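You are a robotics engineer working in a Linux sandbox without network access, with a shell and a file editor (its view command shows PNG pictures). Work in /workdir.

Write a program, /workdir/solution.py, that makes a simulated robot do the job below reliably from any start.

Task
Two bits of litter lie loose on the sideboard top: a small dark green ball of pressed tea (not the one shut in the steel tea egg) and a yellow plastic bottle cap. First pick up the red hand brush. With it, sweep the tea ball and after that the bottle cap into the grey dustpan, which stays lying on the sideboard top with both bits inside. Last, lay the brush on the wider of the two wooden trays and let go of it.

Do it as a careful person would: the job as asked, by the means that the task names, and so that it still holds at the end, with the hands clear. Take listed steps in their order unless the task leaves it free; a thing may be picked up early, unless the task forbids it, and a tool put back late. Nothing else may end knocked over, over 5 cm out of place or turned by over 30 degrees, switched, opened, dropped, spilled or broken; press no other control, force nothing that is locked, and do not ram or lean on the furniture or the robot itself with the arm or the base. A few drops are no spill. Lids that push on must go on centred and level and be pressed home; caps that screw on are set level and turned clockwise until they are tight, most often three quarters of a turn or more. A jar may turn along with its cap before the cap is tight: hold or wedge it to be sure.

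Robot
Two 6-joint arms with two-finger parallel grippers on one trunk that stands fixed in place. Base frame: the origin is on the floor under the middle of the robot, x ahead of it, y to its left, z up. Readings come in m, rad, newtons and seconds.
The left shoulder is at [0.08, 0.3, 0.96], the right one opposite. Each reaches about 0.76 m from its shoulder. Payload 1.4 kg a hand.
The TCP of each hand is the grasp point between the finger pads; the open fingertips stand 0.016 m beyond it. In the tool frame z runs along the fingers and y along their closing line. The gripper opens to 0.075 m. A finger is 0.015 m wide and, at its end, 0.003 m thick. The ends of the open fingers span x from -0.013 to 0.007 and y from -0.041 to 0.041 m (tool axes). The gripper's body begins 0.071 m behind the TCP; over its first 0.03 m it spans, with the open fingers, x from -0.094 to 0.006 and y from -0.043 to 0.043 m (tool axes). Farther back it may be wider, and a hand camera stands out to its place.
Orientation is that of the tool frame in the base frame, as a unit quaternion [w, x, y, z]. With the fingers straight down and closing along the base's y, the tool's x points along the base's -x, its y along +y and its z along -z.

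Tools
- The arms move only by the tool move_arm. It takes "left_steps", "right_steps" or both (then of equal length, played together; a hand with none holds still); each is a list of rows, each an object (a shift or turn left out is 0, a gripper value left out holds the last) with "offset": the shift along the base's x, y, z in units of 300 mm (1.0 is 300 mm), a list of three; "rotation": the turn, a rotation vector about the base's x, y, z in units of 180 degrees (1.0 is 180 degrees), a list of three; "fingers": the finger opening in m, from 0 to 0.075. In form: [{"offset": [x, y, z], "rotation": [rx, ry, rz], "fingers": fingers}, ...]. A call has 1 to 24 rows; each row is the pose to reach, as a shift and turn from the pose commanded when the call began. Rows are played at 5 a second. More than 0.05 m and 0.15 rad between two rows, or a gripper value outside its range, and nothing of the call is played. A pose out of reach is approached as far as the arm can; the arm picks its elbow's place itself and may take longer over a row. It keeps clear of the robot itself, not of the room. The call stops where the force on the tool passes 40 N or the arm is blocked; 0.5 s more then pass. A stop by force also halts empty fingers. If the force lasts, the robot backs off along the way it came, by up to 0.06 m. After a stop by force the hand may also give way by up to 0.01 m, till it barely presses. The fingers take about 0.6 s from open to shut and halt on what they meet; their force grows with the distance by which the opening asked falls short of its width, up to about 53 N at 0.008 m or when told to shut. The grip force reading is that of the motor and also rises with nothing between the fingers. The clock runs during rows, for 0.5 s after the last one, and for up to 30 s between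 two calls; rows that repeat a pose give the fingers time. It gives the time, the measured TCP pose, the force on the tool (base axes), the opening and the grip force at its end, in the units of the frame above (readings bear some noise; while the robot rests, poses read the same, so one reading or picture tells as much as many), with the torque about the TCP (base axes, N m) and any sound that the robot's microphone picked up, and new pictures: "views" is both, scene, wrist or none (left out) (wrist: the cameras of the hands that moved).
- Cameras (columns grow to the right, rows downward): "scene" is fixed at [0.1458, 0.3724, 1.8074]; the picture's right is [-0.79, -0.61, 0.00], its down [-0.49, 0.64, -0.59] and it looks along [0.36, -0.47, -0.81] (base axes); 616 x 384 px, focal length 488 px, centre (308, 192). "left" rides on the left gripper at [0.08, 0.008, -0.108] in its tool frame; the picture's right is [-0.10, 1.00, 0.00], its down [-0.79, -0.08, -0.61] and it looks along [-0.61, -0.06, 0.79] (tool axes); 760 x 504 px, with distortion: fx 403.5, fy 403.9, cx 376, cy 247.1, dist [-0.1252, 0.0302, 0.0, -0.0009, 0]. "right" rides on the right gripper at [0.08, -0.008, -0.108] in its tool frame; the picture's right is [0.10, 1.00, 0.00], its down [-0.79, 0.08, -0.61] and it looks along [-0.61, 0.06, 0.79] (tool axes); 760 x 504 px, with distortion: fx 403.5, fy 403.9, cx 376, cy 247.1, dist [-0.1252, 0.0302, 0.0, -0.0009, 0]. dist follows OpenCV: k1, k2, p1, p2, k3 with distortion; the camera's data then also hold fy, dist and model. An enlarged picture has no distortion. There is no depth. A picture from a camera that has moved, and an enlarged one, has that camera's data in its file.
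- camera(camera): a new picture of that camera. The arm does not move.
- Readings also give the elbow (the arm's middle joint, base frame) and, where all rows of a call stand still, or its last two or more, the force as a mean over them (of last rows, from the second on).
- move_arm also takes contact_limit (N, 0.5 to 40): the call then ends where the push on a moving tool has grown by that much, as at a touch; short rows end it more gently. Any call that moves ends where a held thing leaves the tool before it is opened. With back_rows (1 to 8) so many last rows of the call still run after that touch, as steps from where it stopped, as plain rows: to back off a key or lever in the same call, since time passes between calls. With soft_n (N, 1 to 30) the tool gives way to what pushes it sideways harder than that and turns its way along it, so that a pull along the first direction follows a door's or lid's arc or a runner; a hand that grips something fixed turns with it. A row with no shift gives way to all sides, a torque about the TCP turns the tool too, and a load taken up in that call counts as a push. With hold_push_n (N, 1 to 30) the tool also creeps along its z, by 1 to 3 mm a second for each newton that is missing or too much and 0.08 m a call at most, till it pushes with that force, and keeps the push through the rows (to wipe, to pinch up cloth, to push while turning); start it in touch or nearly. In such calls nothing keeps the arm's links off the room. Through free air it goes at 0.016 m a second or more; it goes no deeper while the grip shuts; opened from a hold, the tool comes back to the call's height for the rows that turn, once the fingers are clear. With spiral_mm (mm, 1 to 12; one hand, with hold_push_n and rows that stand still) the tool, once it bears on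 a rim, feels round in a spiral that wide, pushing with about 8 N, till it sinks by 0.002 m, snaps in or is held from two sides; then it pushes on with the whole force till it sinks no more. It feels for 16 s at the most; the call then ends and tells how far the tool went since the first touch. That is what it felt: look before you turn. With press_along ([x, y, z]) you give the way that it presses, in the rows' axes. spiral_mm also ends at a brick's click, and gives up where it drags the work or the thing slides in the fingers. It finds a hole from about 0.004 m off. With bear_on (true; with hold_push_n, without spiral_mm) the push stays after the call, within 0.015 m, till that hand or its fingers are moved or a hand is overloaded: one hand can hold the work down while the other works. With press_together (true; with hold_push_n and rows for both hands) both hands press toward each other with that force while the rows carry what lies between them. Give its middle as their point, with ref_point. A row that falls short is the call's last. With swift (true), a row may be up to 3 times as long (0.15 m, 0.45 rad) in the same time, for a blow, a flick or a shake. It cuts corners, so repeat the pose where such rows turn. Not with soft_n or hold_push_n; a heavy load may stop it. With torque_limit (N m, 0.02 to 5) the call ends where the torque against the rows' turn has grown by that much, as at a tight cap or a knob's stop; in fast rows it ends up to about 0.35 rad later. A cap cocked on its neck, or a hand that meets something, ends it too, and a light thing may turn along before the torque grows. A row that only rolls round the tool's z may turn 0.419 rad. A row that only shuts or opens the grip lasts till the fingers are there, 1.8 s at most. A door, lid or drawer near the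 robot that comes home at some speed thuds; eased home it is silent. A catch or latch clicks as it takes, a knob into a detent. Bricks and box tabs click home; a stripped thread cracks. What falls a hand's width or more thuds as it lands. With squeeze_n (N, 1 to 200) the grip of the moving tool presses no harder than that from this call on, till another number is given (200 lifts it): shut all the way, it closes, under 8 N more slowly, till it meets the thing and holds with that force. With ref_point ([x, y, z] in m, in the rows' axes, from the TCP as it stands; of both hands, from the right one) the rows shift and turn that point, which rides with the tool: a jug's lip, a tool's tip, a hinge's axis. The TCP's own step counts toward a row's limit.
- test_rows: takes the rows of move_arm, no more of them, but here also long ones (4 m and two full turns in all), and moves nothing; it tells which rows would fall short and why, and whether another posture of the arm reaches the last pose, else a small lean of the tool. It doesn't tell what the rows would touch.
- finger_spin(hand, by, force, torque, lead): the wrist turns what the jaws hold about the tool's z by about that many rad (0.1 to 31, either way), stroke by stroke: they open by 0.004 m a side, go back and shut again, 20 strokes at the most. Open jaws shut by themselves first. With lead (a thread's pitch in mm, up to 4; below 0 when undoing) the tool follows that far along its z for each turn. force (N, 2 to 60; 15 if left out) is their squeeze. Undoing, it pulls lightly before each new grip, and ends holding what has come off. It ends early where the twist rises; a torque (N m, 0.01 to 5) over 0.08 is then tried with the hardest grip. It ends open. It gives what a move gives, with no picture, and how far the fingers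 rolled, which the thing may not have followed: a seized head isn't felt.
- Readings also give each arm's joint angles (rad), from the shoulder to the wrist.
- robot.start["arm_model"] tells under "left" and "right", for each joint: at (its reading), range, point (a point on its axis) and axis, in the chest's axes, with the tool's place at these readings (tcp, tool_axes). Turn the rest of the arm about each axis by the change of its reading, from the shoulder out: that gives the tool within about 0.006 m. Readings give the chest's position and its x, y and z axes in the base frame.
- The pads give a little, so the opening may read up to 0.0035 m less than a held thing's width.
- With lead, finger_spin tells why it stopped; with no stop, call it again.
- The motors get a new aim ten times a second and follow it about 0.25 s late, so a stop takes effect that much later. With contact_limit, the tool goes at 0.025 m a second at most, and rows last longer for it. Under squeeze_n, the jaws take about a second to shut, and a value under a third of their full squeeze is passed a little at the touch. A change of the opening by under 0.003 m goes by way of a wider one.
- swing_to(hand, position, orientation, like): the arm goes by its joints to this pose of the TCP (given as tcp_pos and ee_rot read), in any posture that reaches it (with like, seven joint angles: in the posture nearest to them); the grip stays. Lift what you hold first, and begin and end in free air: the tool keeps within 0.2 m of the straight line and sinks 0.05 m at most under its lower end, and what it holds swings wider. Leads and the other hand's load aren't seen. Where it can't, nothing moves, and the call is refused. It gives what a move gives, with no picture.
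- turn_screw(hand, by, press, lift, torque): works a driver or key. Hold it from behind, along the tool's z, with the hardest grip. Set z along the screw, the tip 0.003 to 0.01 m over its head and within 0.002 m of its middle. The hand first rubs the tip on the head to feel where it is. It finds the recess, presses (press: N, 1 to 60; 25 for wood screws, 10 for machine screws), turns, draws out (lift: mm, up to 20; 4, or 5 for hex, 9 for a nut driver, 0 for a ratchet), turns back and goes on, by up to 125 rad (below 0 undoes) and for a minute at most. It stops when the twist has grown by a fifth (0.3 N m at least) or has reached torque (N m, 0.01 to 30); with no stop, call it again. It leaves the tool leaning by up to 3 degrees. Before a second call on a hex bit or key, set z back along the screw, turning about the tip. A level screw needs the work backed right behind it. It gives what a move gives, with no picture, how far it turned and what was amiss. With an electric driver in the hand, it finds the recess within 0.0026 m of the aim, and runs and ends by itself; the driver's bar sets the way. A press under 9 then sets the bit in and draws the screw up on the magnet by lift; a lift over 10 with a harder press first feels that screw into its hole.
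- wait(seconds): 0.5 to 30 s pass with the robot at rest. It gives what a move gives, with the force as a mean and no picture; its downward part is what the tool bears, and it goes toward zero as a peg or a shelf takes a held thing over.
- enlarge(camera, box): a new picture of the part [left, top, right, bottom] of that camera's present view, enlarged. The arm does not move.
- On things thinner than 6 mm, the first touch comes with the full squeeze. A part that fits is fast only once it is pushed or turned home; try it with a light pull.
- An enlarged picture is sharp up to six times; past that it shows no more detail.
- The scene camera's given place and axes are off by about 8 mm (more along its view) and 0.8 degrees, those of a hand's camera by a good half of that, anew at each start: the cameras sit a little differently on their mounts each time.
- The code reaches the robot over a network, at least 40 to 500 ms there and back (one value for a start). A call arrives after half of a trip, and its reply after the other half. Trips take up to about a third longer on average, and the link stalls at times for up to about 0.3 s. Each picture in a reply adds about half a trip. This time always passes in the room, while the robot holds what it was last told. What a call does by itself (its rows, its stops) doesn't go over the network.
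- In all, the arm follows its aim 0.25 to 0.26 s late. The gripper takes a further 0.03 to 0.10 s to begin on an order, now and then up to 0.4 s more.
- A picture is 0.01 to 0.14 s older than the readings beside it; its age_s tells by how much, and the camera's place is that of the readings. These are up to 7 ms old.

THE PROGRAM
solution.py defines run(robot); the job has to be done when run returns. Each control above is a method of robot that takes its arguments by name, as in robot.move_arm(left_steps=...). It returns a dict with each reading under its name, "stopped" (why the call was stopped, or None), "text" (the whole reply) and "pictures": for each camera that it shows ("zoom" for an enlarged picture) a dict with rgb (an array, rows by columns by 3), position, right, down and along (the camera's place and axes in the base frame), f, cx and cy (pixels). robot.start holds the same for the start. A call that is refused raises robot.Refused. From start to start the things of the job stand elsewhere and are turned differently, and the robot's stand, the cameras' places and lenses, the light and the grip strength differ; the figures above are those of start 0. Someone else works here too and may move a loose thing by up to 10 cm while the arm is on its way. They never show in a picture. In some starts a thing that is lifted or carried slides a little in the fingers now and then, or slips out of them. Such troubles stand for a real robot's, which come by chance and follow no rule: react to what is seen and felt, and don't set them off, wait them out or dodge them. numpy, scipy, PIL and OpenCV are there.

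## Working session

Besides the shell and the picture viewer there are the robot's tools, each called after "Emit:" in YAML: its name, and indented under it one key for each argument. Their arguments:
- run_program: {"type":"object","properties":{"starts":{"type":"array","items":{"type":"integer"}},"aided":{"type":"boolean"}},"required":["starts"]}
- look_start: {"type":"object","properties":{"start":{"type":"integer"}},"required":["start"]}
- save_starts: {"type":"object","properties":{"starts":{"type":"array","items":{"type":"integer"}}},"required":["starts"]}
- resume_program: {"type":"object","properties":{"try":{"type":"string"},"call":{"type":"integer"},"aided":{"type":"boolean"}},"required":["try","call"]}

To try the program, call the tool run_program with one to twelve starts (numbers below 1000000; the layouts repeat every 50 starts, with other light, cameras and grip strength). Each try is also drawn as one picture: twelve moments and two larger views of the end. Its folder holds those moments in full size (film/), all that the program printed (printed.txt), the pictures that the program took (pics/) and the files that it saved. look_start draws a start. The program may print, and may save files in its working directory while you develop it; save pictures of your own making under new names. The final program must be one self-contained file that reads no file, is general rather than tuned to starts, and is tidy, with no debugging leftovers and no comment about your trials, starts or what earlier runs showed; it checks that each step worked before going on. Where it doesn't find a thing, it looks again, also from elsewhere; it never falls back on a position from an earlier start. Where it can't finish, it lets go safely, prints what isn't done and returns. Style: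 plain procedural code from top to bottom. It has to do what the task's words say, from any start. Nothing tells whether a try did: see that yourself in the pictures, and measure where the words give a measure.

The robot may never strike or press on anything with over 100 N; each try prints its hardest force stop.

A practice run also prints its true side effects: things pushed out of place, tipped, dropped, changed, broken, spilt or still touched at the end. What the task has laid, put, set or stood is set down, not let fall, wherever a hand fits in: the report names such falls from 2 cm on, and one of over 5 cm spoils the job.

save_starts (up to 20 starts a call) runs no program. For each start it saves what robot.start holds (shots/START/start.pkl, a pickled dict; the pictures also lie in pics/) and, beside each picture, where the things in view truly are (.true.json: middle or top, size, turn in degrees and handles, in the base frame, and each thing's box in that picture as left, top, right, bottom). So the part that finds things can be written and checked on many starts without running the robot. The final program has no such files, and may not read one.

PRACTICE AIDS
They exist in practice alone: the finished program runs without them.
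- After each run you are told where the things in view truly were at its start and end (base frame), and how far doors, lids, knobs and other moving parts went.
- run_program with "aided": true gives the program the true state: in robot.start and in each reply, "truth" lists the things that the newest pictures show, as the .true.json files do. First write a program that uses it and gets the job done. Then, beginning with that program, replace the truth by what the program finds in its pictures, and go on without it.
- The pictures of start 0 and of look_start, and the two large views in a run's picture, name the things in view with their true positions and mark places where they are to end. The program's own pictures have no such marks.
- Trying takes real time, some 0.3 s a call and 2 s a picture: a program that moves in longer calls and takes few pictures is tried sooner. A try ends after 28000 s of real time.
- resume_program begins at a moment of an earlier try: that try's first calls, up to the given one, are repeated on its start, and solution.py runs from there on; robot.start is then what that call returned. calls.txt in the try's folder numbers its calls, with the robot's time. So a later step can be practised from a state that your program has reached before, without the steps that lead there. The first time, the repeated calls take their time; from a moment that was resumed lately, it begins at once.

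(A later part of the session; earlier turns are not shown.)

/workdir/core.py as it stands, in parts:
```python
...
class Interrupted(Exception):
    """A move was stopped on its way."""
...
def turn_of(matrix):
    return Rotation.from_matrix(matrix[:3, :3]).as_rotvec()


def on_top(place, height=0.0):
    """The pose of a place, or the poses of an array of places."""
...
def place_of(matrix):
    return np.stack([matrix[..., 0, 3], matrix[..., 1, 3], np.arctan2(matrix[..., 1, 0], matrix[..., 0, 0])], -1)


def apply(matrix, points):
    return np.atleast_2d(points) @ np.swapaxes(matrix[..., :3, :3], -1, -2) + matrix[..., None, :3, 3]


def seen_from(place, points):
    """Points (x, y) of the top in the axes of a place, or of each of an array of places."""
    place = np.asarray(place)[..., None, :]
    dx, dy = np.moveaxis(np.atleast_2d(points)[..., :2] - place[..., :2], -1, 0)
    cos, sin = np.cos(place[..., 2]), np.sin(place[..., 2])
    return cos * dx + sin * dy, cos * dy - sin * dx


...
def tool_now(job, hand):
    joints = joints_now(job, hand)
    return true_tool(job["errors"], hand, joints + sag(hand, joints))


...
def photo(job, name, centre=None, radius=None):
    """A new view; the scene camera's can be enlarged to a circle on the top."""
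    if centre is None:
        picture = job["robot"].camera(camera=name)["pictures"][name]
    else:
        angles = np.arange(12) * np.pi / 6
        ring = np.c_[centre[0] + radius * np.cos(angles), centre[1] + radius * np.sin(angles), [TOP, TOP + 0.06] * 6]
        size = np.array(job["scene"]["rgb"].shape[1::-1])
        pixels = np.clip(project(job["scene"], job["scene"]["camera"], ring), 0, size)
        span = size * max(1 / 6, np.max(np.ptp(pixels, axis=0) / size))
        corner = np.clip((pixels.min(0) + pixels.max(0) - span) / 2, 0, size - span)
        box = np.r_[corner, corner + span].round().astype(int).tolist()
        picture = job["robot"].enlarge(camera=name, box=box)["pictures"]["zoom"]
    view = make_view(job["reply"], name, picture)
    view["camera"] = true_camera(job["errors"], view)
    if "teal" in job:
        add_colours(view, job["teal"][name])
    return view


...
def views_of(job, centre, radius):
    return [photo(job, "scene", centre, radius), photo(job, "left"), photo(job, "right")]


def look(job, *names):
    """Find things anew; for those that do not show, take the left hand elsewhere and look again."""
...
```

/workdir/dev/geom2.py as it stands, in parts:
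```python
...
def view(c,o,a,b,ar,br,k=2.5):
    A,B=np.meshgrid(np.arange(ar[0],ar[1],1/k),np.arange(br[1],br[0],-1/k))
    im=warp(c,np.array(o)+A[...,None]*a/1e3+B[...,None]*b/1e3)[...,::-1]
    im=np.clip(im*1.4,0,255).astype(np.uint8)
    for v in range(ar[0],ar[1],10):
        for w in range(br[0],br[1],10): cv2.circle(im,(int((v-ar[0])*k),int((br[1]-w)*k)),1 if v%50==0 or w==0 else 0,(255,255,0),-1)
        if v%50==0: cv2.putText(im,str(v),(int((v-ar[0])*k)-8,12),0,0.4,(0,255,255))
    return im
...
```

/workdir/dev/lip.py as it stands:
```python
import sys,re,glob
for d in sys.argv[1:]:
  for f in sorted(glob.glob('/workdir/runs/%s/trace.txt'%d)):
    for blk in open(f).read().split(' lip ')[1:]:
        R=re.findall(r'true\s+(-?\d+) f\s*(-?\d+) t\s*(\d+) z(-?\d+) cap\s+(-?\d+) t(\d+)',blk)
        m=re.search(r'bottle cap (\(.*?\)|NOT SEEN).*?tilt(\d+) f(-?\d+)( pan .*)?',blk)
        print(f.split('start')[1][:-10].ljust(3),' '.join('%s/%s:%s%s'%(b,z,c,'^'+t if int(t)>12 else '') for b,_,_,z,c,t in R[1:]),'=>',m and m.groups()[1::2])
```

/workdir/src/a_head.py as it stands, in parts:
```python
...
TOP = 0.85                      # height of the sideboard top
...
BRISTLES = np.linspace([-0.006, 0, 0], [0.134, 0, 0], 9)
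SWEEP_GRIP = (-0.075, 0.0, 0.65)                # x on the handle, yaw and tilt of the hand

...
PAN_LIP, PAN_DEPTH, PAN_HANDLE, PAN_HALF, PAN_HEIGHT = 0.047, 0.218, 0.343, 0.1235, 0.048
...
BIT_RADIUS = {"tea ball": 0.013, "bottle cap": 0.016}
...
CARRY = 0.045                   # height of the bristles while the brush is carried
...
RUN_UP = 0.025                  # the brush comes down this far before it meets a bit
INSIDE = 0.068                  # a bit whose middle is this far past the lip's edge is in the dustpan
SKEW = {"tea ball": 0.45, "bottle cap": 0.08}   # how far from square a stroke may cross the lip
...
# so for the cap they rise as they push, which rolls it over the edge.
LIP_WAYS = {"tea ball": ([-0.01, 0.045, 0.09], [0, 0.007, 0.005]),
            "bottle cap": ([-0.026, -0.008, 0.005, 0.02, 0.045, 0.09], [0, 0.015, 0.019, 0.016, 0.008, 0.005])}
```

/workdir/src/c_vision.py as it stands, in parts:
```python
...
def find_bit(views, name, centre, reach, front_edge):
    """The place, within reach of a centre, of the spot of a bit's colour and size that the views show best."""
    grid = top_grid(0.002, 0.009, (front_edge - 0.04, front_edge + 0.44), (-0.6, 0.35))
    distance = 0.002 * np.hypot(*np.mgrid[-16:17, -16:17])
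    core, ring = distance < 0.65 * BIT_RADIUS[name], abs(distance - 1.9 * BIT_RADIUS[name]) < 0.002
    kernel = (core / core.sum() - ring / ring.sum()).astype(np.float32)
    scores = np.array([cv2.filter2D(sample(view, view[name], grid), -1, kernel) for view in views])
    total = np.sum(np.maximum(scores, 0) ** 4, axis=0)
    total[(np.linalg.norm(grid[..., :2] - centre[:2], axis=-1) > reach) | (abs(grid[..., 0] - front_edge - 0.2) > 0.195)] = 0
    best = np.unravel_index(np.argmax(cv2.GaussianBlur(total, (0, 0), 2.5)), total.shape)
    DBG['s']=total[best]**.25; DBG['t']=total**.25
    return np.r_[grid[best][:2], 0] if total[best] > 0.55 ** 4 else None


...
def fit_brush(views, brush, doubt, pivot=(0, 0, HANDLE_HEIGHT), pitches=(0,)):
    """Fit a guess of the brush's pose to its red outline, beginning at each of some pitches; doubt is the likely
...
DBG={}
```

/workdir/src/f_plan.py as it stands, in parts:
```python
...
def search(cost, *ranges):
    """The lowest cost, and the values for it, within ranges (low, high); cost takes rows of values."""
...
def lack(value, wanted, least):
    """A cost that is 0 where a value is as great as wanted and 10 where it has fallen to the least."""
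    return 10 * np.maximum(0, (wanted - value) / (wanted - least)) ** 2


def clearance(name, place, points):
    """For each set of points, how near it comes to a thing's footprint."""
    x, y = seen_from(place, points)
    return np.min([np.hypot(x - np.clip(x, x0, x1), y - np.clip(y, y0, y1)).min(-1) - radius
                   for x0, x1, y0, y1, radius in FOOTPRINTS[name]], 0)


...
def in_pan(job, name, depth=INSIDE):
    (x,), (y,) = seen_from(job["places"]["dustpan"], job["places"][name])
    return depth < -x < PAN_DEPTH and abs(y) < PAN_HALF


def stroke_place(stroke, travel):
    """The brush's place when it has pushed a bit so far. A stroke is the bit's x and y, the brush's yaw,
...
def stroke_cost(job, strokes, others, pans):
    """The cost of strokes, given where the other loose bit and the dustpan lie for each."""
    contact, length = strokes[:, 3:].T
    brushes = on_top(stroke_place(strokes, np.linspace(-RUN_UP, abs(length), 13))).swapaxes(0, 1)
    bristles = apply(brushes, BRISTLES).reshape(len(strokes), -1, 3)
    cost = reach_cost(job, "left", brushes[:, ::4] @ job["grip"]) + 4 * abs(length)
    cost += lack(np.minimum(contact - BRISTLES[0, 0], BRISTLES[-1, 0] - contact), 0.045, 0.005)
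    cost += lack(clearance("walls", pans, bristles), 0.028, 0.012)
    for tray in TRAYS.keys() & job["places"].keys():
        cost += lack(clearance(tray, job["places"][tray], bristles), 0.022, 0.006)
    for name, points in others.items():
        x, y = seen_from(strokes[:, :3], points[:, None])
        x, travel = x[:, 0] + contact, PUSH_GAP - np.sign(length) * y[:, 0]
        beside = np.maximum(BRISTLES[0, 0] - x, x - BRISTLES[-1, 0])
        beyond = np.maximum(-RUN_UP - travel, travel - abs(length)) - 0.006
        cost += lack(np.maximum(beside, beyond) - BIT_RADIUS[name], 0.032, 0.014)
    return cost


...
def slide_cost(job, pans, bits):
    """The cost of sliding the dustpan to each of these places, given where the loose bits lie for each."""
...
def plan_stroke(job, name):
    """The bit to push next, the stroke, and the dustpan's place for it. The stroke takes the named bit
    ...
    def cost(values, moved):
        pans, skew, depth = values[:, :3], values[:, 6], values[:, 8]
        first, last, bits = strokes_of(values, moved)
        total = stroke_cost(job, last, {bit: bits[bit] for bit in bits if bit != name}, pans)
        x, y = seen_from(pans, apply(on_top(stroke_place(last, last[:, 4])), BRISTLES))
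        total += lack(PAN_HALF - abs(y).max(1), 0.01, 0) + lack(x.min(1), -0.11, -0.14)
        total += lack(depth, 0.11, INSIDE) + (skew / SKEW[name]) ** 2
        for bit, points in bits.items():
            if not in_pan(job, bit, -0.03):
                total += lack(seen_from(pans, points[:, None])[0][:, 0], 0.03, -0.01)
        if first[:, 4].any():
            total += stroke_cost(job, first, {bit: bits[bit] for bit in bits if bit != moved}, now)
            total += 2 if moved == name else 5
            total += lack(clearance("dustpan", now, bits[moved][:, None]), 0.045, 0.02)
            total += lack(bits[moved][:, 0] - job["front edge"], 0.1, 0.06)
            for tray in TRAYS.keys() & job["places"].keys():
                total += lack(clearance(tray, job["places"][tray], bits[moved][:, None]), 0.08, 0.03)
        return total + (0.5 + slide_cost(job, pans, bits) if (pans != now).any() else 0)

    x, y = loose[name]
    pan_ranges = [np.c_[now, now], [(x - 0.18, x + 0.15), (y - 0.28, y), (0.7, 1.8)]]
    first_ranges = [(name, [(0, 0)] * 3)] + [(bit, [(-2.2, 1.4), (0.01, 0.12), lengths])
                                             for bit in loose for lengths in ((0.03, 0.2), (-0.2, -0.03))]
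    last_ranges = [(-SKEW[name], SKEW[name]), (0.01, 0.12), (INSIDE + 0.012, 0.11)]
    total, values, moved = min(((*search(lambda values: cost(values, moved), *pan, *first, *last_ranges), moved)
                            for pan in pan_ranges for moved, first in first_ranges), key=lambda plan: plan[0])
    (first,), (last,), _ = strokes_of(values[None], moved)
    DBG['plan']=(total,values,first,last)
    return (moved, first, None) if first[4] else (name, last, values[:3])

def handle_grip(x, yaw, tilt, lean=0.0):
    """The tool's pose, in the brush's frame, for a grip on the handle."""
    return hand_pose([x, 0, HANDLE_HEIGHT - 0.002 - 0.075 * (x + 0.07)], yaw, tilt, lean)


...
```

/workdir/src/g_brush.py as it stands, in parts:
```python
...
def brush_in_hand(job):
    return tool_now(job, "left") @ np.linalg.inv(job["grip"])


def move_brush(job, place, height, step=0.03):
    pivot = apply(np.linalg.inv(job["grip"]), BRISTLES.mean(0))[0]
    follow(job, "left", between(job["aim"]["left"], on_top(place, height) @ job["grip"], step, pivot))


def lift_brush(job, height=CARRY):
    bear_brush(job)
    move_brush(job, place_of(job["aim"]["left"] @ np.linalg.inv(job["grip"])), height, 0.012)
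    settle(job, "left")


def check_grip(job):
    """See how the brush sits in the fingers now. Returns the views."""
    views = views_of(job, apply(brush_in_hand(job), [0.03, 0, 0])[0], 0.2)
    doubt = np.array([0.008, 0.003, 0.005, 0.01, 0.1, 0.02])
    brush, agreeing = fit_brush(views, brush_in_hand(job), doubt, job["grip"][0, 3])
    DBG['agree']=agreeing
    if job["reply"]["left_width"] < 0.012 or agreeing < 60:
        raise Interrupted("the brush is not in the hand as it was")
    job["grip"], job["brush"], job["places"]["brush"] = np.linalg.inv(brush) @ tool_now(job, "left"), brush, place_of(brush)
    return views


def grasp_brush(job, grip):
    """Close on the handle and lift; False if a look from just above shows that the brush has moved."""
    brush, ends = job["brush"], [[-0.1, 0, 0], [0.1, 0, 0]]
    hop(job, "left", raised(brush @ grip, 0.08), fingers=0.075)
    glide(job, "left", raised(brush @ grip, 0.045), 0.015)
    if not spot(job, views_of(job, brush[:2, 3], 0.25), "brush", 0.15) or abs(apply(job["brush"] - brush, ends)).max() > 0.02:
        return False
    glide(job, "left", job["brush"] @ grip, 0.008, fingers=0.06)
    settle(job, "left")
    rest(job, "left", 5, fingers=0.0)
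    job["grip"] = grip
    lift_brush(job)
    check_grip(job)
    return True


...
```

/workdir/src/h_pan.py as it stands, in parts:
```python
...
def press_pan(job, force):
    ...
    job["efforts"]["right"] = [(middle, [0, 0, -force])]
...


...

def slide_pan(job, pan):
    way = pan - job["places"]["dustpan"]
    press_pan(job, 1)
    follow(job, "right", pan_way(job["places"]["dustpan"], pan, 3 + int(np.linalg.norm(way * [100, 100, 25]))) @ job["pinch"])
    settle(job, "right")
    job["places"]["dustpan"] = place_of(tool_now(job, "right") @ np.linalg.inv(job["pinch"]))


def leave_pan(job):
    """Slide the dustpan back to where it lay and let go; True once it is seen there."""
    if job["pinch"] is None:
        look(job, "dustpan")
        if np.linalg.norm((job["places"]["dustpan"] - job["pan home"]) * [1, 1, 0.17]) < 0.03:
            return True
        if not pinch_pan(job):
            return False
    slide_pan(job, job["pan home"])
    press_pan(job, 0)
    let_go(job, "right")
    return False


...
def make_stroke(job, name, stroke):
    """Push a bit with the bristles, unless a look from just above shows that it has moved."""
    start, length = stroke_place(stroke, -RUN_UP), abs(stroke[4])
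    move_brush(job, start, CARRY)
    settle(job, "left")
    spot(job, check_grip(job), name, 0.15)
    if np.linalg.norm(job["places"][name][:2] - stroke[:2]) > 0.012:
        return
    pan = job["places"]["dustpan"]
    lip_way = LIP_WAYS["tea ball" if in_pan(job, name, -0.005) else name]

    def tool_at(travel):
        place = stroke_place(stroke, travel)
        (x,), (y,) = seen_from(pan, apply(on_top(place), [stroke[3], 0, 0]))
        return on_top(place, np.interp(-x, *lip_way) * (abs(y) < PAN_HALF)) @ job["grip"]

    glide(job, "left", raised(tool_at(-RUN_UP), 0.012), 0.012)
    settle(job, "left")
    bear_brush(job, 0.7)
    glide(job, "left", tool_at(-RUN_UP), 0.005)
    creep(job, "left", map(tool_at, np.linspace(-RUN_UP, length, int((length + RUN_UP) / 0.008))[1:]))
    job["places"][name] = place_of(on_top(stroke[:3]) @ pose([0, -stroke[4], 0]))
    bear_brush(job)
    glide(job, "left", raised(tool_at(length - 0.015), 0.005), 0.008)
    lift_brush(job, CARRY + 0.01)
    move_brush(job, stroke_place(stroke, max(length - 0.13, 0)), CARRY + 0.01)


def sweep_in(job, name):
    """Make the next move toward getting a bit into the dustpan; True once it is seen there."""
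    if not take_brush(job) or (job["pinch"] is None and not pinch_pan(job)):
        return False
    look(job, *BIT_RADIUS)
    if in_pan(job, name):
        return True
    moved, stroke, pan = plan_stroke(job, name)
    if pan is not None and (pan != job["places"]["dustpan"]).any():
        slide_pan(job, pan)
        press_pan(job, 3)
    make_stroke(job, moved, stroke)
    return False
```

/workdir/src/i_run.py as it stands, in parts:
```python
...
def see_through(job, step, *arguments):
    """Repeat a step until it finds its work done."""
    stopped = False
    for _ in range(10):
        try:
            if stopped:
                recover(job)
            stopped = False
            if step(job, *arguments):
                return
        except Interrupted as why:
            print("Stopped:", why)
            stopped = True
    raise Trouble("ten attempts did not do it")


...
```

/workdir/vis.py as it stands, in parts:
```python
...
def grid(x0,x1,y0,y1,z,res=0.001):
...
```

View /workdir/dev/a.jpg

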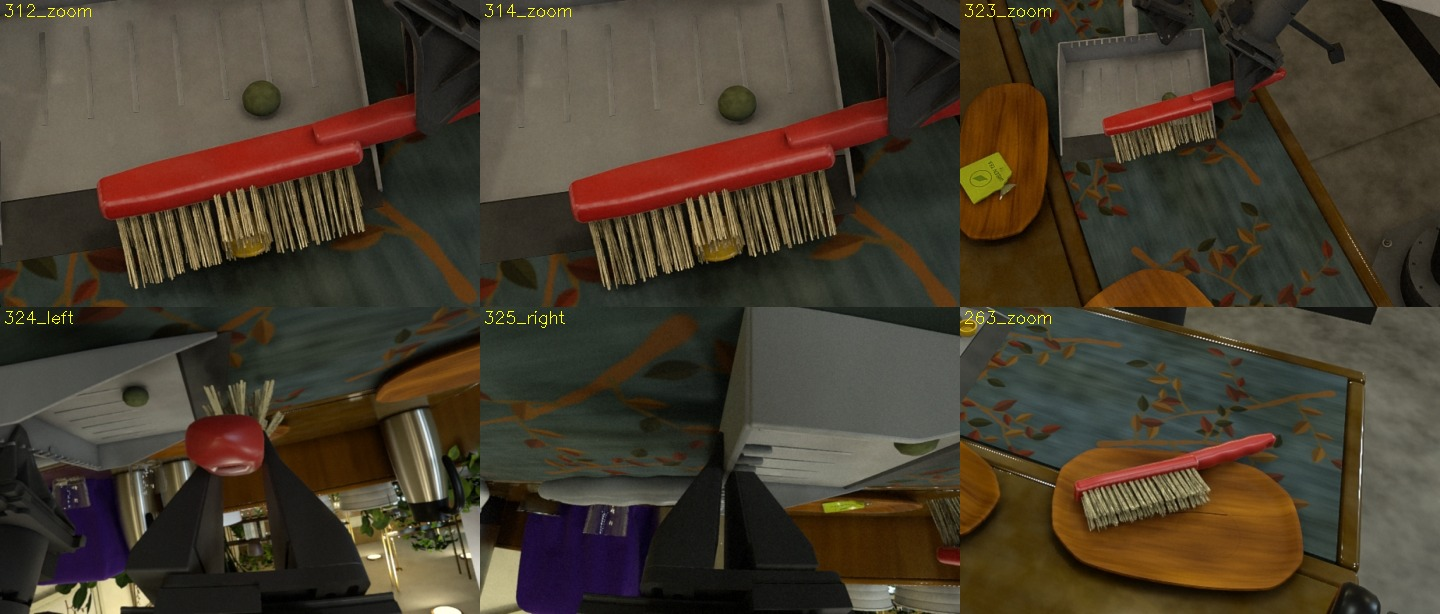

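```bash
cd /workdir
python3 - <<'E'
def sub(f,a,b):
    s=open('src/'+f).read(); assert a in s,(f,a); open('src/'+f,'w').write(s.replace(a,b))
sub('a_head.py','INSIDE = 0.068 ','INSIDE = 0.075 ')
sub('a_head.py','''"bottle cap": ([-0.026, -0.008, 0.005, 0.02, 0.045, 0.09], [0, 0.015, 0.019, 0.016, 0.008, 0.005])}''','''"bottle cap": ([-0.026, -0.008, 0, 0.015, 0.045, 0.09], [0, 0.012, 0.012, 0.004, 0.006, 0.004])}''')
sub('a_head.py','[0, 0.007, 0.005]),','[0, 0.006, 0.004]),')
sub('a_head.py','SWEEP_GRIP =','TUFT = 0.0304                   # width of each of the five tufts of bristles\nSWEEP_GRIP =')
sub('c_vision.py','''    total = np.sum(np.maximum(scores, 0) ** 4, axis=0)
    total[(np.linalg.norm(grid[..., :2] - centre[:2], axis=-1) > reach) | (abs(grid[..., 0] - front_edge - 0.2) > 0.195)] = 0
    best = np.unravel_index(np.argmax(cv2.GaussianBlur(total, (0, 0), 2.5)), total.shape)
    DBG['s']=total[best]**.25; DBG['t']=total**.25
    return np.r_[grid[best][:2], 0] if total[best] > 0.55 ** 4 else None
''','''    scores *= (np.linalg.norm(grid[..., :2] - centre[:2], axis=-1) < reach) & (abs(grid[..., 0] - front_edge - 0.2) < 0.195)
    scores = np.maximum(scores, 0) ** 4
    total = scores.sum(0)
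    DBG['s']=scores.max((1,2))**.25
    if total.max() < 0.55 ** 4:
        return None
    best = grid.reshape(-1, 3)[total.argmax()]
    steepness = [(view["camera"][2, 3] - TOP) / np.linalg.norm(view["camera"][:3, 3] - best) for view in views]
    weights = np.tensordot(np.power(steepness, 4), scores, 1) * (np.linalg.norm(grid - best, axis=-1) < 0.03)
    return np.r_[np.tensordot(weights, grid[..., :2], 2) / weights.sum(), 0]
''')
sub('f_plan.py','''    cost += lack(clearance("walls", pans, bristles), 0.028, 0.012)
''','''    cost += lack(clearance("walls", pans, bristles), 0.028, 0.012)
    brush_and_hand = apply(brushes[:, ::12], [[-0.2, 0, 0], BRISTLES[-1]]).reshape(len(strokes), -1, 3)
    cost += lack(seen_from(pans, brush_and_hand)[0].min(1), -0.11, -0.14)
''')
sub('f_plan.py','''        x, y = seen_from(pans, apply(on_top(stroke_place(last, last[:, 4])), BRISTLES))
        total += lack(PAN_HALF - abs(y).max(1), 0.01, 0) + lack(x.min(1), -0.11, -0.14)
        total += lack(depth, 0.11, INSIDE) + (skew / SKEW[name]) ** 2
''','''        across = seen_from(pans, apply(on_top(stroke_place(last, last[:, 4])), BRISTLES))[1]
        total += lack(PAN_HALF - abs(across).max(1), 0.01, 0) + lack(depth, 0.11, INSIDE) + (skew / SKEW[name]) ** 2
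        if name == "bottle cap":        # pushed by one tuft alone, it can wedge between the two beside it
            total += 1.5 + 1.5 * np.cos(2 * np.pi * (last[:, 3] - BRISTLES[:, 0].mean()) / TUFT)
''')
sub('f_plan.py','''def handle_grip''','''def plan_facing(job):
    """The place to turn a dustpan to whose mouth faces away from the litter."""
    x, y, _ = job["places"]["dustpan"]
    loose = {bit: job["places"][bit][None, :2] for bit in BIT_RADIUS if not in_pan(job, bit, PAN_LIP)}
    return search(lambda pans: slide_cost(job, pans, loose), (x - 0.25, x + 0.25), (y - 0.2, y + 0.25), (1.25, 1.6))[1]


def handle_grip''')
sub('f_plan.py','(0.7, 1.8)]]','PAN_YAWS]]')
sub('a_head.py','\nTRAYS =','PAN_YAWS = (0.7, 1.8)           # the ways its mouth may face for the left hand to sweep into it\n\nTRAYS =')
sub('g_brush.py','''    doubt = np.array([0.008, 0.003, 0.005, 0.01, 0.1, 0.02])
    brush, agreeing = fit_brush(views, brush_in_hand(job), doubt, job["grip"][0, 3])
''','''    tool, doubt = tool_now(job, "left"), np.array([0.0015, 0.0005, 0.0005, 0.003, 0.12, 0.003])
    brush, agreeing = fit_brush(views, tool @ np.linalg.inv(job["seat"]), doubt, job["seat"][:3, 3], (0, 0.1, 0.2, 0.3))
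''')
sub('g_brush.py','''np.linalg.inv(brush) @ tool_now(job, "left"), brush, place_of(brush)
''','''np.linalg.inv(brush) @ tool, brush, place_of(brush)
    job["sweeping"] &= np.linalg.norm(turn_of(np.linalg.inv(job["seat"]) @ job["grip"])) < 0.16
''')
sub('g_brush.py','''    job["grip"] = grip
    lift_brush(job)
''','''    if not 0.015 < job["reply"]["left_width"] < 0.03:
        raise Interrupted("the fingers missed the handle")
    tool, doubt = tool_now(job, "left"), np.array([0.003, 0.002, 0.003, 0.005, 0.01, 0.005])
    brush, _ = fit_brush(views_of(job, brush[:2, 3], 0.2), tool @ np.linalg.inv(grip), doubt, grip[:3, 3])
    job["grip"] = job["seat"] = np.linalg.inv(brush) @ tool
    lift_brush(job)
''')
sub('g_brush.py','''    lift_brush(job, CARRY + 0.01)
    move_brush(job, (0.46, 0.08, 0.4), CARRY + 0.01)
    look(job, "wide tray")''','''    hold_aside(job)
    look(job, "wide tray")''')
sub('g_brush.py','''def check_grip''','''def hold_aside(job):
    """Hold the brush clear of the dustpan, where the hand's camera sees the wide tray."""
    lift_brush(job, CARRY + 0.01)
    move_brush(job, (job["front edge"] + 0.08, 0.1, 0.3), CARRY + 0.01)


def check_grip''')
sub('h_pan.py','''    slide_pan(job, job["pan home"])
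''','''    if job["grip"] is not None:
        hold_aside(job)
    slide_pan(job, job["pan home"])
''')
sub('h_pan.py','''    if np.linalg.norm(job["places"][name][:2] - stroke[:2]) > 0.012:''','''    if np.linalg.norm(job["places"][name][:2] - stroke[:2]) > 0.015 or not job["sweeping"]:''')
sub('h_pan.py','''    moved, stroke, pan = plan_stroke(job, name)
''','''    if not PAN_YAWS[0] - 0.1 < job["places"]["dustpan"][2] < PAN_YAWS[1] + 0.1:
        hold_aside(job)
        slide_pan(job, plan_facing(job))
    moved, stroke, pan = plan_stroke(job, name)
''')
sub('h_pan.py','''        slide_pan(job, pan)
        press_pan(job, 3)
''','''        slide_pan(job, pan)
''')
sub('h_pan.py','''np.linalg.inv(job["pinch"]))


def leave''','''np.linalg.inv(job["pinch"]))
    press_pan(job, 3)


def leave''')
sub('i_run.py','range(10)','range(12)'); sub('i_run.py','ten attempts','twelve attempts')
E
cat > dev/sub.py <<'E'
def sub(f,a,b):
    f='/workdir/'+(f if f.startswith('dbg') else 'src/'+f); s=open(f).read(); assert a in s,(f,a); open(f,'w').write(s.replace(a,b))
E
sh dev/build.sh; cd dev; python3 p1.py 9 20 26
```

```text
Traceback (most recent call last):
  File "/workdir/dev/p1.py", line 21, in <module>
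    job={'errors':np.zeros(42),'places':dict(L),'front edge':e,'pan home':L['dustpan'],'grip':handle_grip(*SWEEP_GRIP),'pinch':wall_grip(0.06,0.4) if L['dustpan'][2]>1 else wall_grip(-0.06,0.2)}
                                                                                                                               ^^^^^^^^^
NameError: name 'wall_grip' is not defined
```

Emit:
run_program:
  starts: [126,22,35,13,102,216,220,229,227,234]
  aided: true

```text
start 126: the program ran to its end; ended at 512 s after 360 calls; force stops 0; side effects: water bottle/cap on the floor; dustpan was pushed out of place; dustpan is still touched; hand brush is still touched; picture: runs/027_start126/film.png
truly, at the start (base frame, m): hand brush middle [0.504, 0.307, 0.889], turned -87.0 degrees; pressed tea nugget middle [0.645, -0.001, 0.859], turned -40.0 degrees; dustpan middle [0.69, -0.308, 0.882], turned 90.0 degrees; lid middle [0.62, -0.07, 0.856], turned -90.0 degrees; wide wooden tray middle [0.777, 0.272, 0.859], turned 102.0 degrees; middle left sideboard drawer middle [0.637, -0.339, 0.715], slid to 0.0 (shut 0.0, open 0.32)
truly, at the end (base frame, m): hand brush middle [0.454, 0.182, 0.966], turned -74.0 degrees; pressed tea nugget middle [0.61, -0.133, 0.863], turned -54.0 degrees; dustpan middle [0.649, -0.212, 0.882], turned 74.0 degrees; wide wooden tray middle [0.777, 0.272, 0.859], turned 102.0 degrees; middle left sideboard drawer middle [0.637, -0.339, 0.715], slid to 0.0 (shut 0.0, open 0.32); narrow wooden tray middle [0.902, -0.157, 0.859], turned -105.0 degrees; far left sideboard drawer middle [0.637, 0.144, 0.715], slid to 0.0 (shut 0.0, open 0.32); torn wrapper scrap middle [0.909, -0.095, 0.86], its own corners [[0.912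, -0.107, 0.858], [0.893, -0.099, 0.858], [0.905, -0.092, 0.861], [0.922, -0.082, 0.858]], 100% lying open; empty tea wrapper middle [0.929, -0.131, 0.862], its own corners [[0.899, -0.119, 0.858], [0.906, -0.17, 0.862], [0.975, -0.152, 0.87], [0.959, -0.088, 0.861]], 100% lying open; glass middle [0.998, -0.374, 0.893], turned -90.0 degrees
truly, parts that move: middle left sideboard drawer slides from 0 (shut) to 320 (open) mm: 0 at the start, 0 to 0 on the way, 0 at the end; far left sideboard drawer slides from 0 (shut) to 320 (open) mm: 0 at the start, 0 to 0 on the way, 0 at the end
Giving up, as cannot find the bottle cap. Not done: sweep the bottle cap in; leave the dustpan where it lay; lay the brush on the wide tray.

start 22: the program ran to its end; ended at 329 s after 273 calls; force stops 0; side effects: none; picture: runs/027_start22/film.png
truly, at the start (base frame, m): hand brush middle [0.41, 0.255, 0.889], turned -92.0 degrees; pressed tea nugget middle [0.408, -0.054, 0.859], turned -24.0 degrees; dustpan middle [0.435, -0.272, 0.882], turned 0.0 degrees; lid middle [0.47, -0.07, 0.856], turned -90.0 degrees; wide wooden tray middle [0.625, 0.283, 0.859], turned 88.0 degrees; middle left sideboard drawer middle [0.487, -0.339, 0.715], slid to 0.0 (shut 0.0, open 0.32); narrow wooden tray middle [0.752, -0.157, 0.859], turned -105.0 degrees; torn wrapper scrap middle [0.759, -0.095, 0.86], its own corners [[0.762, -0.107, 0.858], [0.743, -0.099, 0.858], [0.755, -0.092, 0.861], [0.772, -0.082, 0.858]], 100% lying open; empty tea wrapper middle [0.779, -0.131, 0.862], its own corners [[0.749, -0.119, 0.858], [0.756, -0.17, 0.862], [0.825, -0.152, 0.87], [0.809, -0.088, 0.861]], 100% lying open; glass middle [0.848, -0.374, 0.893], turned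 -90.0 degrees
truly, at the end (base frame, m): hand brush middle [0.602, 0.268, 0.897], turned 60.0 degrees; pressed tea nugget middle [0.492, -0.211, 0.863], turned -121.0 degrees; dustpan middle [0.427, -0.273, 0.882], turned -1.0 degrees; lid middle [0.487, -0.31, 0.86], turned -158.0 degrees; wide wooden tray middle [0.625, 0.283, 0.859], turned 88.0 degrees; far left sideboard drawer middle [0.487, 0.144, 0.715], slid to 0.0 (shut 0.0, open 0.32); narrow wooden tray middle [0.752, -0.157, 0.859], turned -105.0 degrees; torn wrapper scrap middle [0.759, -0.095, 0.86], its own corners [[0.762, -0.107, 0.858], [0.743, -0.099, 0.858], [0.755, -0.092, 0.861], [0.772, -0.082, 0.858]], 100% lying open; empty tea wrapper middle [0.779, -0.131, 0.862], its own corners [[0.749, -0.119, 0.858], [0.756, -0.17, 0.862], [0.825, -0.152, 0.87], [0.809, -0.088, 0.861]], 100% lying open
truly, parts that move: middle left sideboard drawer slides from 0 (shut) to 320 (open) mm: 0 at the start, 0 to 0 on the way, 0 at the end; far left sideboard drawer slides from 0 (shut) to 320 (open) mm: 0 at the start, 0 to 0 on the way, 0 at the end
Done.

start 35: the program ran to its end; ended at 489 s after 313 calls; force stops 0; side effects: none; picture: runs/027_start35/film.png
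truly, at the start (base frame, m): hand brush middle [0.449, 0.191, 0.889], turned -89.0 degrees; pressed tea nugget middle [0.584, -0.011, 0.859], turned 162.0 degrees; dustpan middle [0.579, -0.407, 0.882], turned 95.0 degrees; lid middle [0.57, -0.12, 0.856], turned -90.0 degrees; wide wooden tray middle [0.739, 0.237, 0.859], turned -129.0 degrees; middle left sideboard drawer middle [0.587, -0.389, 0.715], slid to 0.0 (shut 0.0, open 0.32); far left sideboard drawer middle [0.587, 0.094, 0.715], slid to 0.0 (shut 0.0, open 0.32)
truly, at the end (base frame, m): hand brush middle [0.691, 0.235, 0.897], turned 3.0 degrees; pressed tea nugget middle [0.579, -0.34, 0.863], turned 167.0 degrees; dustpan middle [0.58, -0.405, 0.882], turned 95.0 degrees; lid middle [0.539, -0.343, 0.86], turned 78.0 degrees; wide wooden tray middle [0.739, 0.237, 0.859], turned -129.0 degrees; far left sideboard drawer middle [0.587, 0.094, 0.715], slid to 0.0 (shut 0.0, open 0.32); narrow wooden tray middle [0.852, -0.207, 0.859], turned -105.0 degrees; glass middle [0.948, -0.424, 0.893], turned -90.0 degrees
truly, parts that move: middle left sideboard drawer slides from 0 (shut) to 320 (open) mm: 0 at the start, 0 to 0 on the way, 0 at the end; far left sideboard drawer slides from 0 (shut) to 320 (open) mm: 0 at the start, 0 to 0 on the way, 0 at the end
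Done.

start 13: the program ran to its end; ended at 547 s after 454 calls; force stops 0; side effects: none; picture: runs/027_start13/film.png
truly, at the start (base frame, m): hand brush middle [0.462, 0.081, 0.889], turned 89.0 degrees; pressed tea nugget middle [0.582, -0.047, 0.859], turned -45.0 degrees; dustpan middle [0.59, -0.358, 0.882], turned 90.0 degrees; lid middle [0.52, -0.12, 0.856], turned -90.0 degrees; wide wooden tray middle [0.745, 0.18, 0.859], turned 65.0 degrees; middle left sideboard drawer middle [0.537, -0.389, 0.715], slid to 0.0 (shut 0.0, open 0.32); far left sideboard drawer middle [0.537, 0.094, 0.715], slid to 0.0 (shut 0.0, open 0.32); narrow wooden tray middle [0.802, -0.207, 0.859], turned -105.0 degrees; torn wrapper scrap middle [0.809, -0.145, 0.86], its own corners [[0.812, -0.157, 0.858], [0.793, -0.149, 0.858], [0.805, -0.142, 0.861], [0.822, -0.132, 0.858]], 100% lying open
truly, at the end (base frame, m): hand brush middle [0.687, 0.186, 0.897], turned 1.0 degrees; pressed tea nugget middle [0.559, -0.301, 0.863], turned -39.0 degrees; dustpan middle [0.591, -0.353, 0.882], turned 92.0 degrees; lid middle [0.589, -0.286, 0.86], turned -76.0 degrees; wide wooden tray middle [0.745, 0.18, 0.859], turned 64.0 degrees; narrow wooden tray middle [0.802, -0.207, 0.859], turned -105.0 degrees; glass middle [0.898, -0.424, 0.893], turned -90.0 degrees; empty tea wrapper middle [0.829, -0.181, 0.862], its own corners [[0.799, -0.169, 0.858], [0.806, -0.22, 0.862], [0.875, -0.202, 0.87], [0.859, -0.138, 0.861]], 100% lying open; torn wrapper scrap middle [0.809, -0.145, 0.86], its own corners [[0.812, -0.157, 0.858], [0.793, -0.149, 0.858], [0.805, -0.142, 0.861], [0.822, -0.132, 0.858]], 100% lying open
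truly, parts that move: middle left sideboard drawer slides from 0 (shut) to 320 (open) mm: 0 at the start, 0 to 0 on the way, 0 at the end; far left sideboard drawer slides from 0 (shut) to 320 (open) mm: 0 at the start, 0 to 0 on the way, 0 at the end
Done.

start 102: the program ran to its end; ended at 353 s after 339 calls; force stops 0; side effects: none; picture: runs/027_start102/film.png
truly, at the start (base frame, m): hand brush middle [0.451, 0.312, 0.889], turned -104.0 degrees; pressed tea nugget middle [0.542, 0.061, 0.859], turned -96.0 degrees; dustpan middle [0.59, -0.258, 0.882], turned 90.0 degrees; lid middle [0.52, -0.02, 0.856], turned -90.0 degrees; wide wooden tray middle [0.702, 0.248, 0.859], turned -180.0 degrees; middle left sideboard drawer middle [0.537, -0.289, 0.715], slid to 0.0 (shut 0.0, open 0.32); narrow wooden tray middle [0.802, -0.107, 0.859], turned -105.0 degrees
truly, at the end (base frame, m): hand brush middle [0.687, 0.246, 0.897], turned 0.0 degrees; pressed tea nugget middle [0.555, -0.163, 0.863], turned 99.0 degrees; dustpan middle [0.554, -0.223, 0.882], turned 90.0 degrees; lid middle [0.596, -0.166, 0.86], turned 103.0 degrees; wide wooden tray middle [0.702, 0.248, 0.859], turned -180.0 degrees; narrow wooden tray middle [0.802, -0.107, 0.859], turned -105.0 degrees; torn wrapper scrap middle [0.809, -0.045, 0.86], its own corners [[0.812, -0.057, 0.858], [0.793, -0.049, 0.858], [0.805, -0.042, 0.861], [0.822, -0.032, 0.858]], 100% lying open; empty tea wrapper middle [0.829, -0.081, 0.862], its own corners [[0.799, -0.069, 0.858], [0.806, -0.12, 0.862], [0.875, -0.102, 0.87], [0.859, -0.038, 0.861]], 100% lying open; glass middle [0.898, -0.324, 0.893], turned -90.0 degrees
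truly, parts that move: middle left sideboard drawer slides from 0 (shut) to 320 (open) mm: 0 at the start, 0 to 0 on the way, 0 at the end; far left sideboard drawer slides from 0 (shut) to 320 (open) mm: 0 at the start, 0 to 0 on the way, 0 at the end
Done.

start 216: the program ran to its end; ended at 403 s after 371 calls; force stops 0; side effects: none; picture: runs/027_start216/film.png
truly, at the start (base frame, m): hand brush middle [0.482, 0.144, 0.889], turned -92.0 degrees; pressed tea nugget middle [0.516, -0.038, 0.859], turned 141.0 degrees; dustpan middle [0.64, -0.358, 0.882], turned 90.0 degrees; lid middle [0.57, -0.12, 0.856], turned -90.0 degrees; wide wooden tray middle [0.768, 0.216, 0.859], turned -2.0 degrees; middle left sideboard drawer middle [0.587, -0.389, 0.715], slid to 0.0 (shut 0.0, open 0.32); far left sideboard drawer middle [0.587, 0.094, 0.715], slid to 0.0 (shut 0.0, open 0.32)
truly, at the end (base frame, m): hand brush middle [0.704, 0.224, 0.897], turned -6.0 degrees; pressed tea nugget middle [0.519, -0.336, 0.863], turned 141.0 degrees; dustpan middle [0.585, -0.397, 0.882], turned 91.0 degrees; lid middle [0.583, -0.332, 0.86], turned 102.0 degrees; wide wooden tray middle [0.768, 0.216, 0.859], turned -2.0 degrees; narrow wooden tray middle [0.852, -0.207, 0.859], turned -105.0 degrees; glass middle [0.948, -0.424, 0.893], turned -90.0 degrees
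truly, parts that move: middle left sideboard drawer slides from 0 (shut) to 320 (open) mm: 0 at the start, 0 to 0 on the way, 0 at the end; far left sideboard drawer slides from 0 (shut) to 320 (open) mm: 0 at the start, 0 to 0 on the way, 0 at the end
Done.

start 220: the program ran to its end; ended at 327 s after 313 calls; force stops 0; side effects: none; picture: runs/027_start220/film.png
truly, at the start (base frame, m): hand brush middle [0.426, 0.168, 0.889], turned -78.0 degrees; pressed tea nugget middle [0.468, -0.091, 0.859], turned -20.0 degrees; dustpan middle [0.495, -0.318, 0.882], turned 93.0 degrees; lid middle [0.52, -0.07, 0.856], turned -90.0 degrees; wide wooden tray middle [0.676, 0.244, 0.859], turned 147.0 degrees; middle left sideboard drawer middle [0.537, -0.339, 0.715], slid to 0.0 (shut 0.0, open 0.32); far left sideboard drawer middle [0.537, 0.144, 0.715], slid to 0.0 (shut 0.0, open 0.32); narrow wooden tray middle [0.802, -0.157, 0.859], turned -105.0 degrees
truly, at the end (base frame, m): hand brush middle [0.661, 0.252, 0.897], turned -34.0 degrees; pressed tea nugget middle [0.433, -0.257, 0.863], turned -26.0 degrees; dustpan middle [0.495, -0.318, 0.882], turned 92.0 degrees; lid middle [0.461, -0.26, 0.86], turned 130.0 degrees; wide wooden tray middle [0.676, 0.244, 0.859], turned 147.0 degrees; narrow wooden tray middle [0.802, -0.157, 0.859], turned -105.0 degrees
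truly, parts that move: middle left sideboard drawer slides from 0 (shut) to 320 (open) mm: 0 at the start, 0 to 0 on the way, 0 at the end; far left sideboard drawer slides from 0 (shut) to 320 (open) mm: 0 at the start, 0 to 0 on the way, 0 at the end
Done.

start 229: the program ran to its end; ended at 391 s after 294 calls; force stops 0; side effects: none; picture: runs/027_start229/film.png
truly, at the start (base frame, m): hand brush middle [0.451, 0.306, 0.889], turned -80.0 degrees; pressed tea nugget middle [0.64, -0.023, 0.859], turned -54.0 degrees; dustpan middle [0.501, -0.254, 0.882], turned 3.0 degrees; lid middle [0.52, -0.02, 0.856], turned -90.0 degrees; wide wooden tray middle [0.7, 0.34, 0.859], turned -138.0 degrees; narrow wooden tray middle [0.802, -0.107, 0.859], turned -105.0 degrees; torn wrapper scrap middle [0.809, -0.045, 0.86], its own corners [[0.812, -0.057, 0.858], [0.793, -0.049, 0.858], [0.805, -0.042, 0.861], [0.822, -0.032, 0.858]], 100% lying open; empty tea wrapper middle [0.829, -0.081, 0.862], its own corners [[0.799, -0.069, 0.858], [0.806, -0.12, 0.862], [0.875, -0.102, 0.87], [0.859, -0.038, 0.861]], 100% lying open; glass middle [0.898, -0.324, 0.893], turned -90.0 degrees
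truly, at the end (base frame, m): hand brush middle [0.682, 0.336, 0.897], turned 31.0 degrees; pressed tea nugget middle [0.556, -0.274, 0.863], turned -115.0 degrees; dustpan middle [0.495, -0.253, 0.882], turned 2.0 degrees; lid middle [0.552, -0.222, 0.86], turned 14.0 degrees; wide wooden tray middle [0.7, 0.34, 0.859], turned -138.0 degrees; narrow wooden tray middle [0.802, -0.107, 0.859], turned -105.0 degrees; torn wrapper scrap middle [0.809, -0.045, 0.86], its own corners [[0.812, -0.057, 0.858], [0.793, -0.049, 0.858], [0.805, -0.042, 0.861], [0.822, -0.032, 0.858]], 100% lying open; empty tea wrapper middle [0.829, -0.081, 0.862], its own corners [[0.799, -0.069, 0.858], [0.806, -0.12, 0.862], [0.875, -0.102, 0.87], [0.859, -0.038, 0.861]], 100% lying open
truly, parts that move: far left sideboard drawer slides from 0 (shut) to 320 (open) mm: 0 at the start, 0 to 0 on the way, 0 at the end; middle left sideboard drawer slides from 0 (shut) to 320 (open) mm: 0 at the start, 0 to 0 on the way, 0 at the end
Done.

start 227: the program ran to its end; ended at 404 s after 324 calls; force stops 0; side effects: none; picture: runs/027_start227/film.png
truly, at the start (base frame, m): hand brush middle [0.405, 0.157, 0.889], turned 97.0 degrees; pressed tea nugget middle [0.418, -0.013, 0.859], turned -173.0 degrees; dustpan middle [0.54, -0.308, 0.882], turned 90.0 degrees; lid middle [0.47, -0.07, 0.856], turned -90.0 degrees; wide wooden tray middle [0.645, 0.134, 0.859], turned 3.0 degrees; middle left sideboard drawer middle [0.487, -0.339, 0.715], slid to 0.0 (shut 0.0, open 0.32); far left sideboard drawer middle [0.487, 0.144, 0.715], slid to 0.0 (shut 0.0, open 0.32)
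truly, at the end (base frame, m): hand brush middle [0.636, 0.131, 0.897], turned 4.0 degrees; pressed tea nugget middle [0.507, -0.268, 0.863], turned -173.0 degrees; dustpan middle [0.539, -0.311, 0.882], turned 90.0 degrees; lid middle [0.536, -0.247, 0.86], turned 16.0 degrees; wide wooden tray middle [0.645, 0.134, 0.859], turned 3.0 degrees; narrow wooden tray middle [0.752, -0.157, 0.859], turned -105.0 degrees; glass middle [0.848, -0.374, 0.893], turned -90.0 degrees; empty tea wrapper middle [0.779, -0.131, 0.862], its own corners [[0.749, -0.119, 0.858], [0.756, -0.17, 0.862], [0.825, -0.152, 0.87], [0.809, -0.088, 0.861]], 100% lying open; torn wrapper scrap middle [0.759, -0.095, 0.86], its own corners [[0.762, -0.107, 0.858], [0.743, -0.099, 0.858], [0.755, -0.092, 0.861], [0.772, -0.082, 0.858]], 100% lying open; glass middle [0.838, -0.613, 0.893], turned -80.0 degrees
truly, parts that move: middle left sideboard drawer slides from 0 (shut) to 320 (open) mm: 0 at the start, 0 to 0 on the way, 0 at the end; far left sideboard drawer slides from 0 (shut) to 320 (open) mm: 0 at the start, 0 to 0 on the way, 0 at the end
Done.

start 234: the program ran to its end; ended at 481 s after 287 calls; force stops 0; side effects: none; picture: runs/027_start234/film.png
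truly, at the start (base frame, m): hand brush middle [0.45, 0.262, 0.889], turned -126.0 degrees; pressed tea nugget middle [0.519, 0.002, 0.859], turned 2.0 degrees; dustpan middle [0.59, -0.308, 0.882], turned 90.0 degrees; lid middle [0.52, -0.07, 0.856], turned -90.0 degrees; wide wooden tray middle [0.727, 0.196, 0.859], turned -125.0 degrees; middle left sideboard drawer middle [0.537, -0.339, 0.715], slid to 0.0 (shut 0.0, open 0.32); far left sideboard drawer middle [0.537, 0.144, 0.715], slid to 0.0 (shut 0.0, open 0.32); narrow wooden tray middle [0.802, -0.157, 0.859], turned -105.0 degrees
truly, at the end (base frame, m): hand brush middle [0.688, 0.2, 0.897], turned 10.0 degrees; pressed tea nugget middle [0.548, -0.253, 0.863], turned -83.0 degrees; dustpan middle [0.589, -0.311, 0.882], turned 90.0 degrees; lid middle [0.609, -0.247, 0.86], turned -64.0 degrees; wide wooden tray middle [0.727, 0.196, 0.859], turned -125.0 degrees; narrow wooden tray middle [0.802, -0.157, 0.859], turned -105.0 degrees; glass middle [0.898, -0.374, 0.893], turned -90.0 degrees; empty tea wrapper middle [0.829, -0.131, 0.862], its own corners [[0.799, -0.119, 0.858], [0.806, -0.17, 0.862], [0.875, -0.152, 0.87], [0.859, -0.088, 0.861]], 100% lying open; torn wrapper scrap middle [0.809, -0.095, 0.86], its own corners [[0.812, -0.107, 0.858], [0.793, -0.099, 0.858], [0.805, -0.092, 0.861], [0.822, -0.082, 0.858]], 100% lying open; glass middle [0.888, -0.613, 0.893], turned -80.0 degrees
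truly, parts that move: middle left sideboard drawer slides from 0 (shut) to 320 (open) mm: 0 at the start, 0 to 0 on the way, 0 at the end; far left sideboard drawer slides from 0 (shut) to 320 (open) mm: 0 at the start, 0 to 0 on the way, 0 at the end
Done.
```

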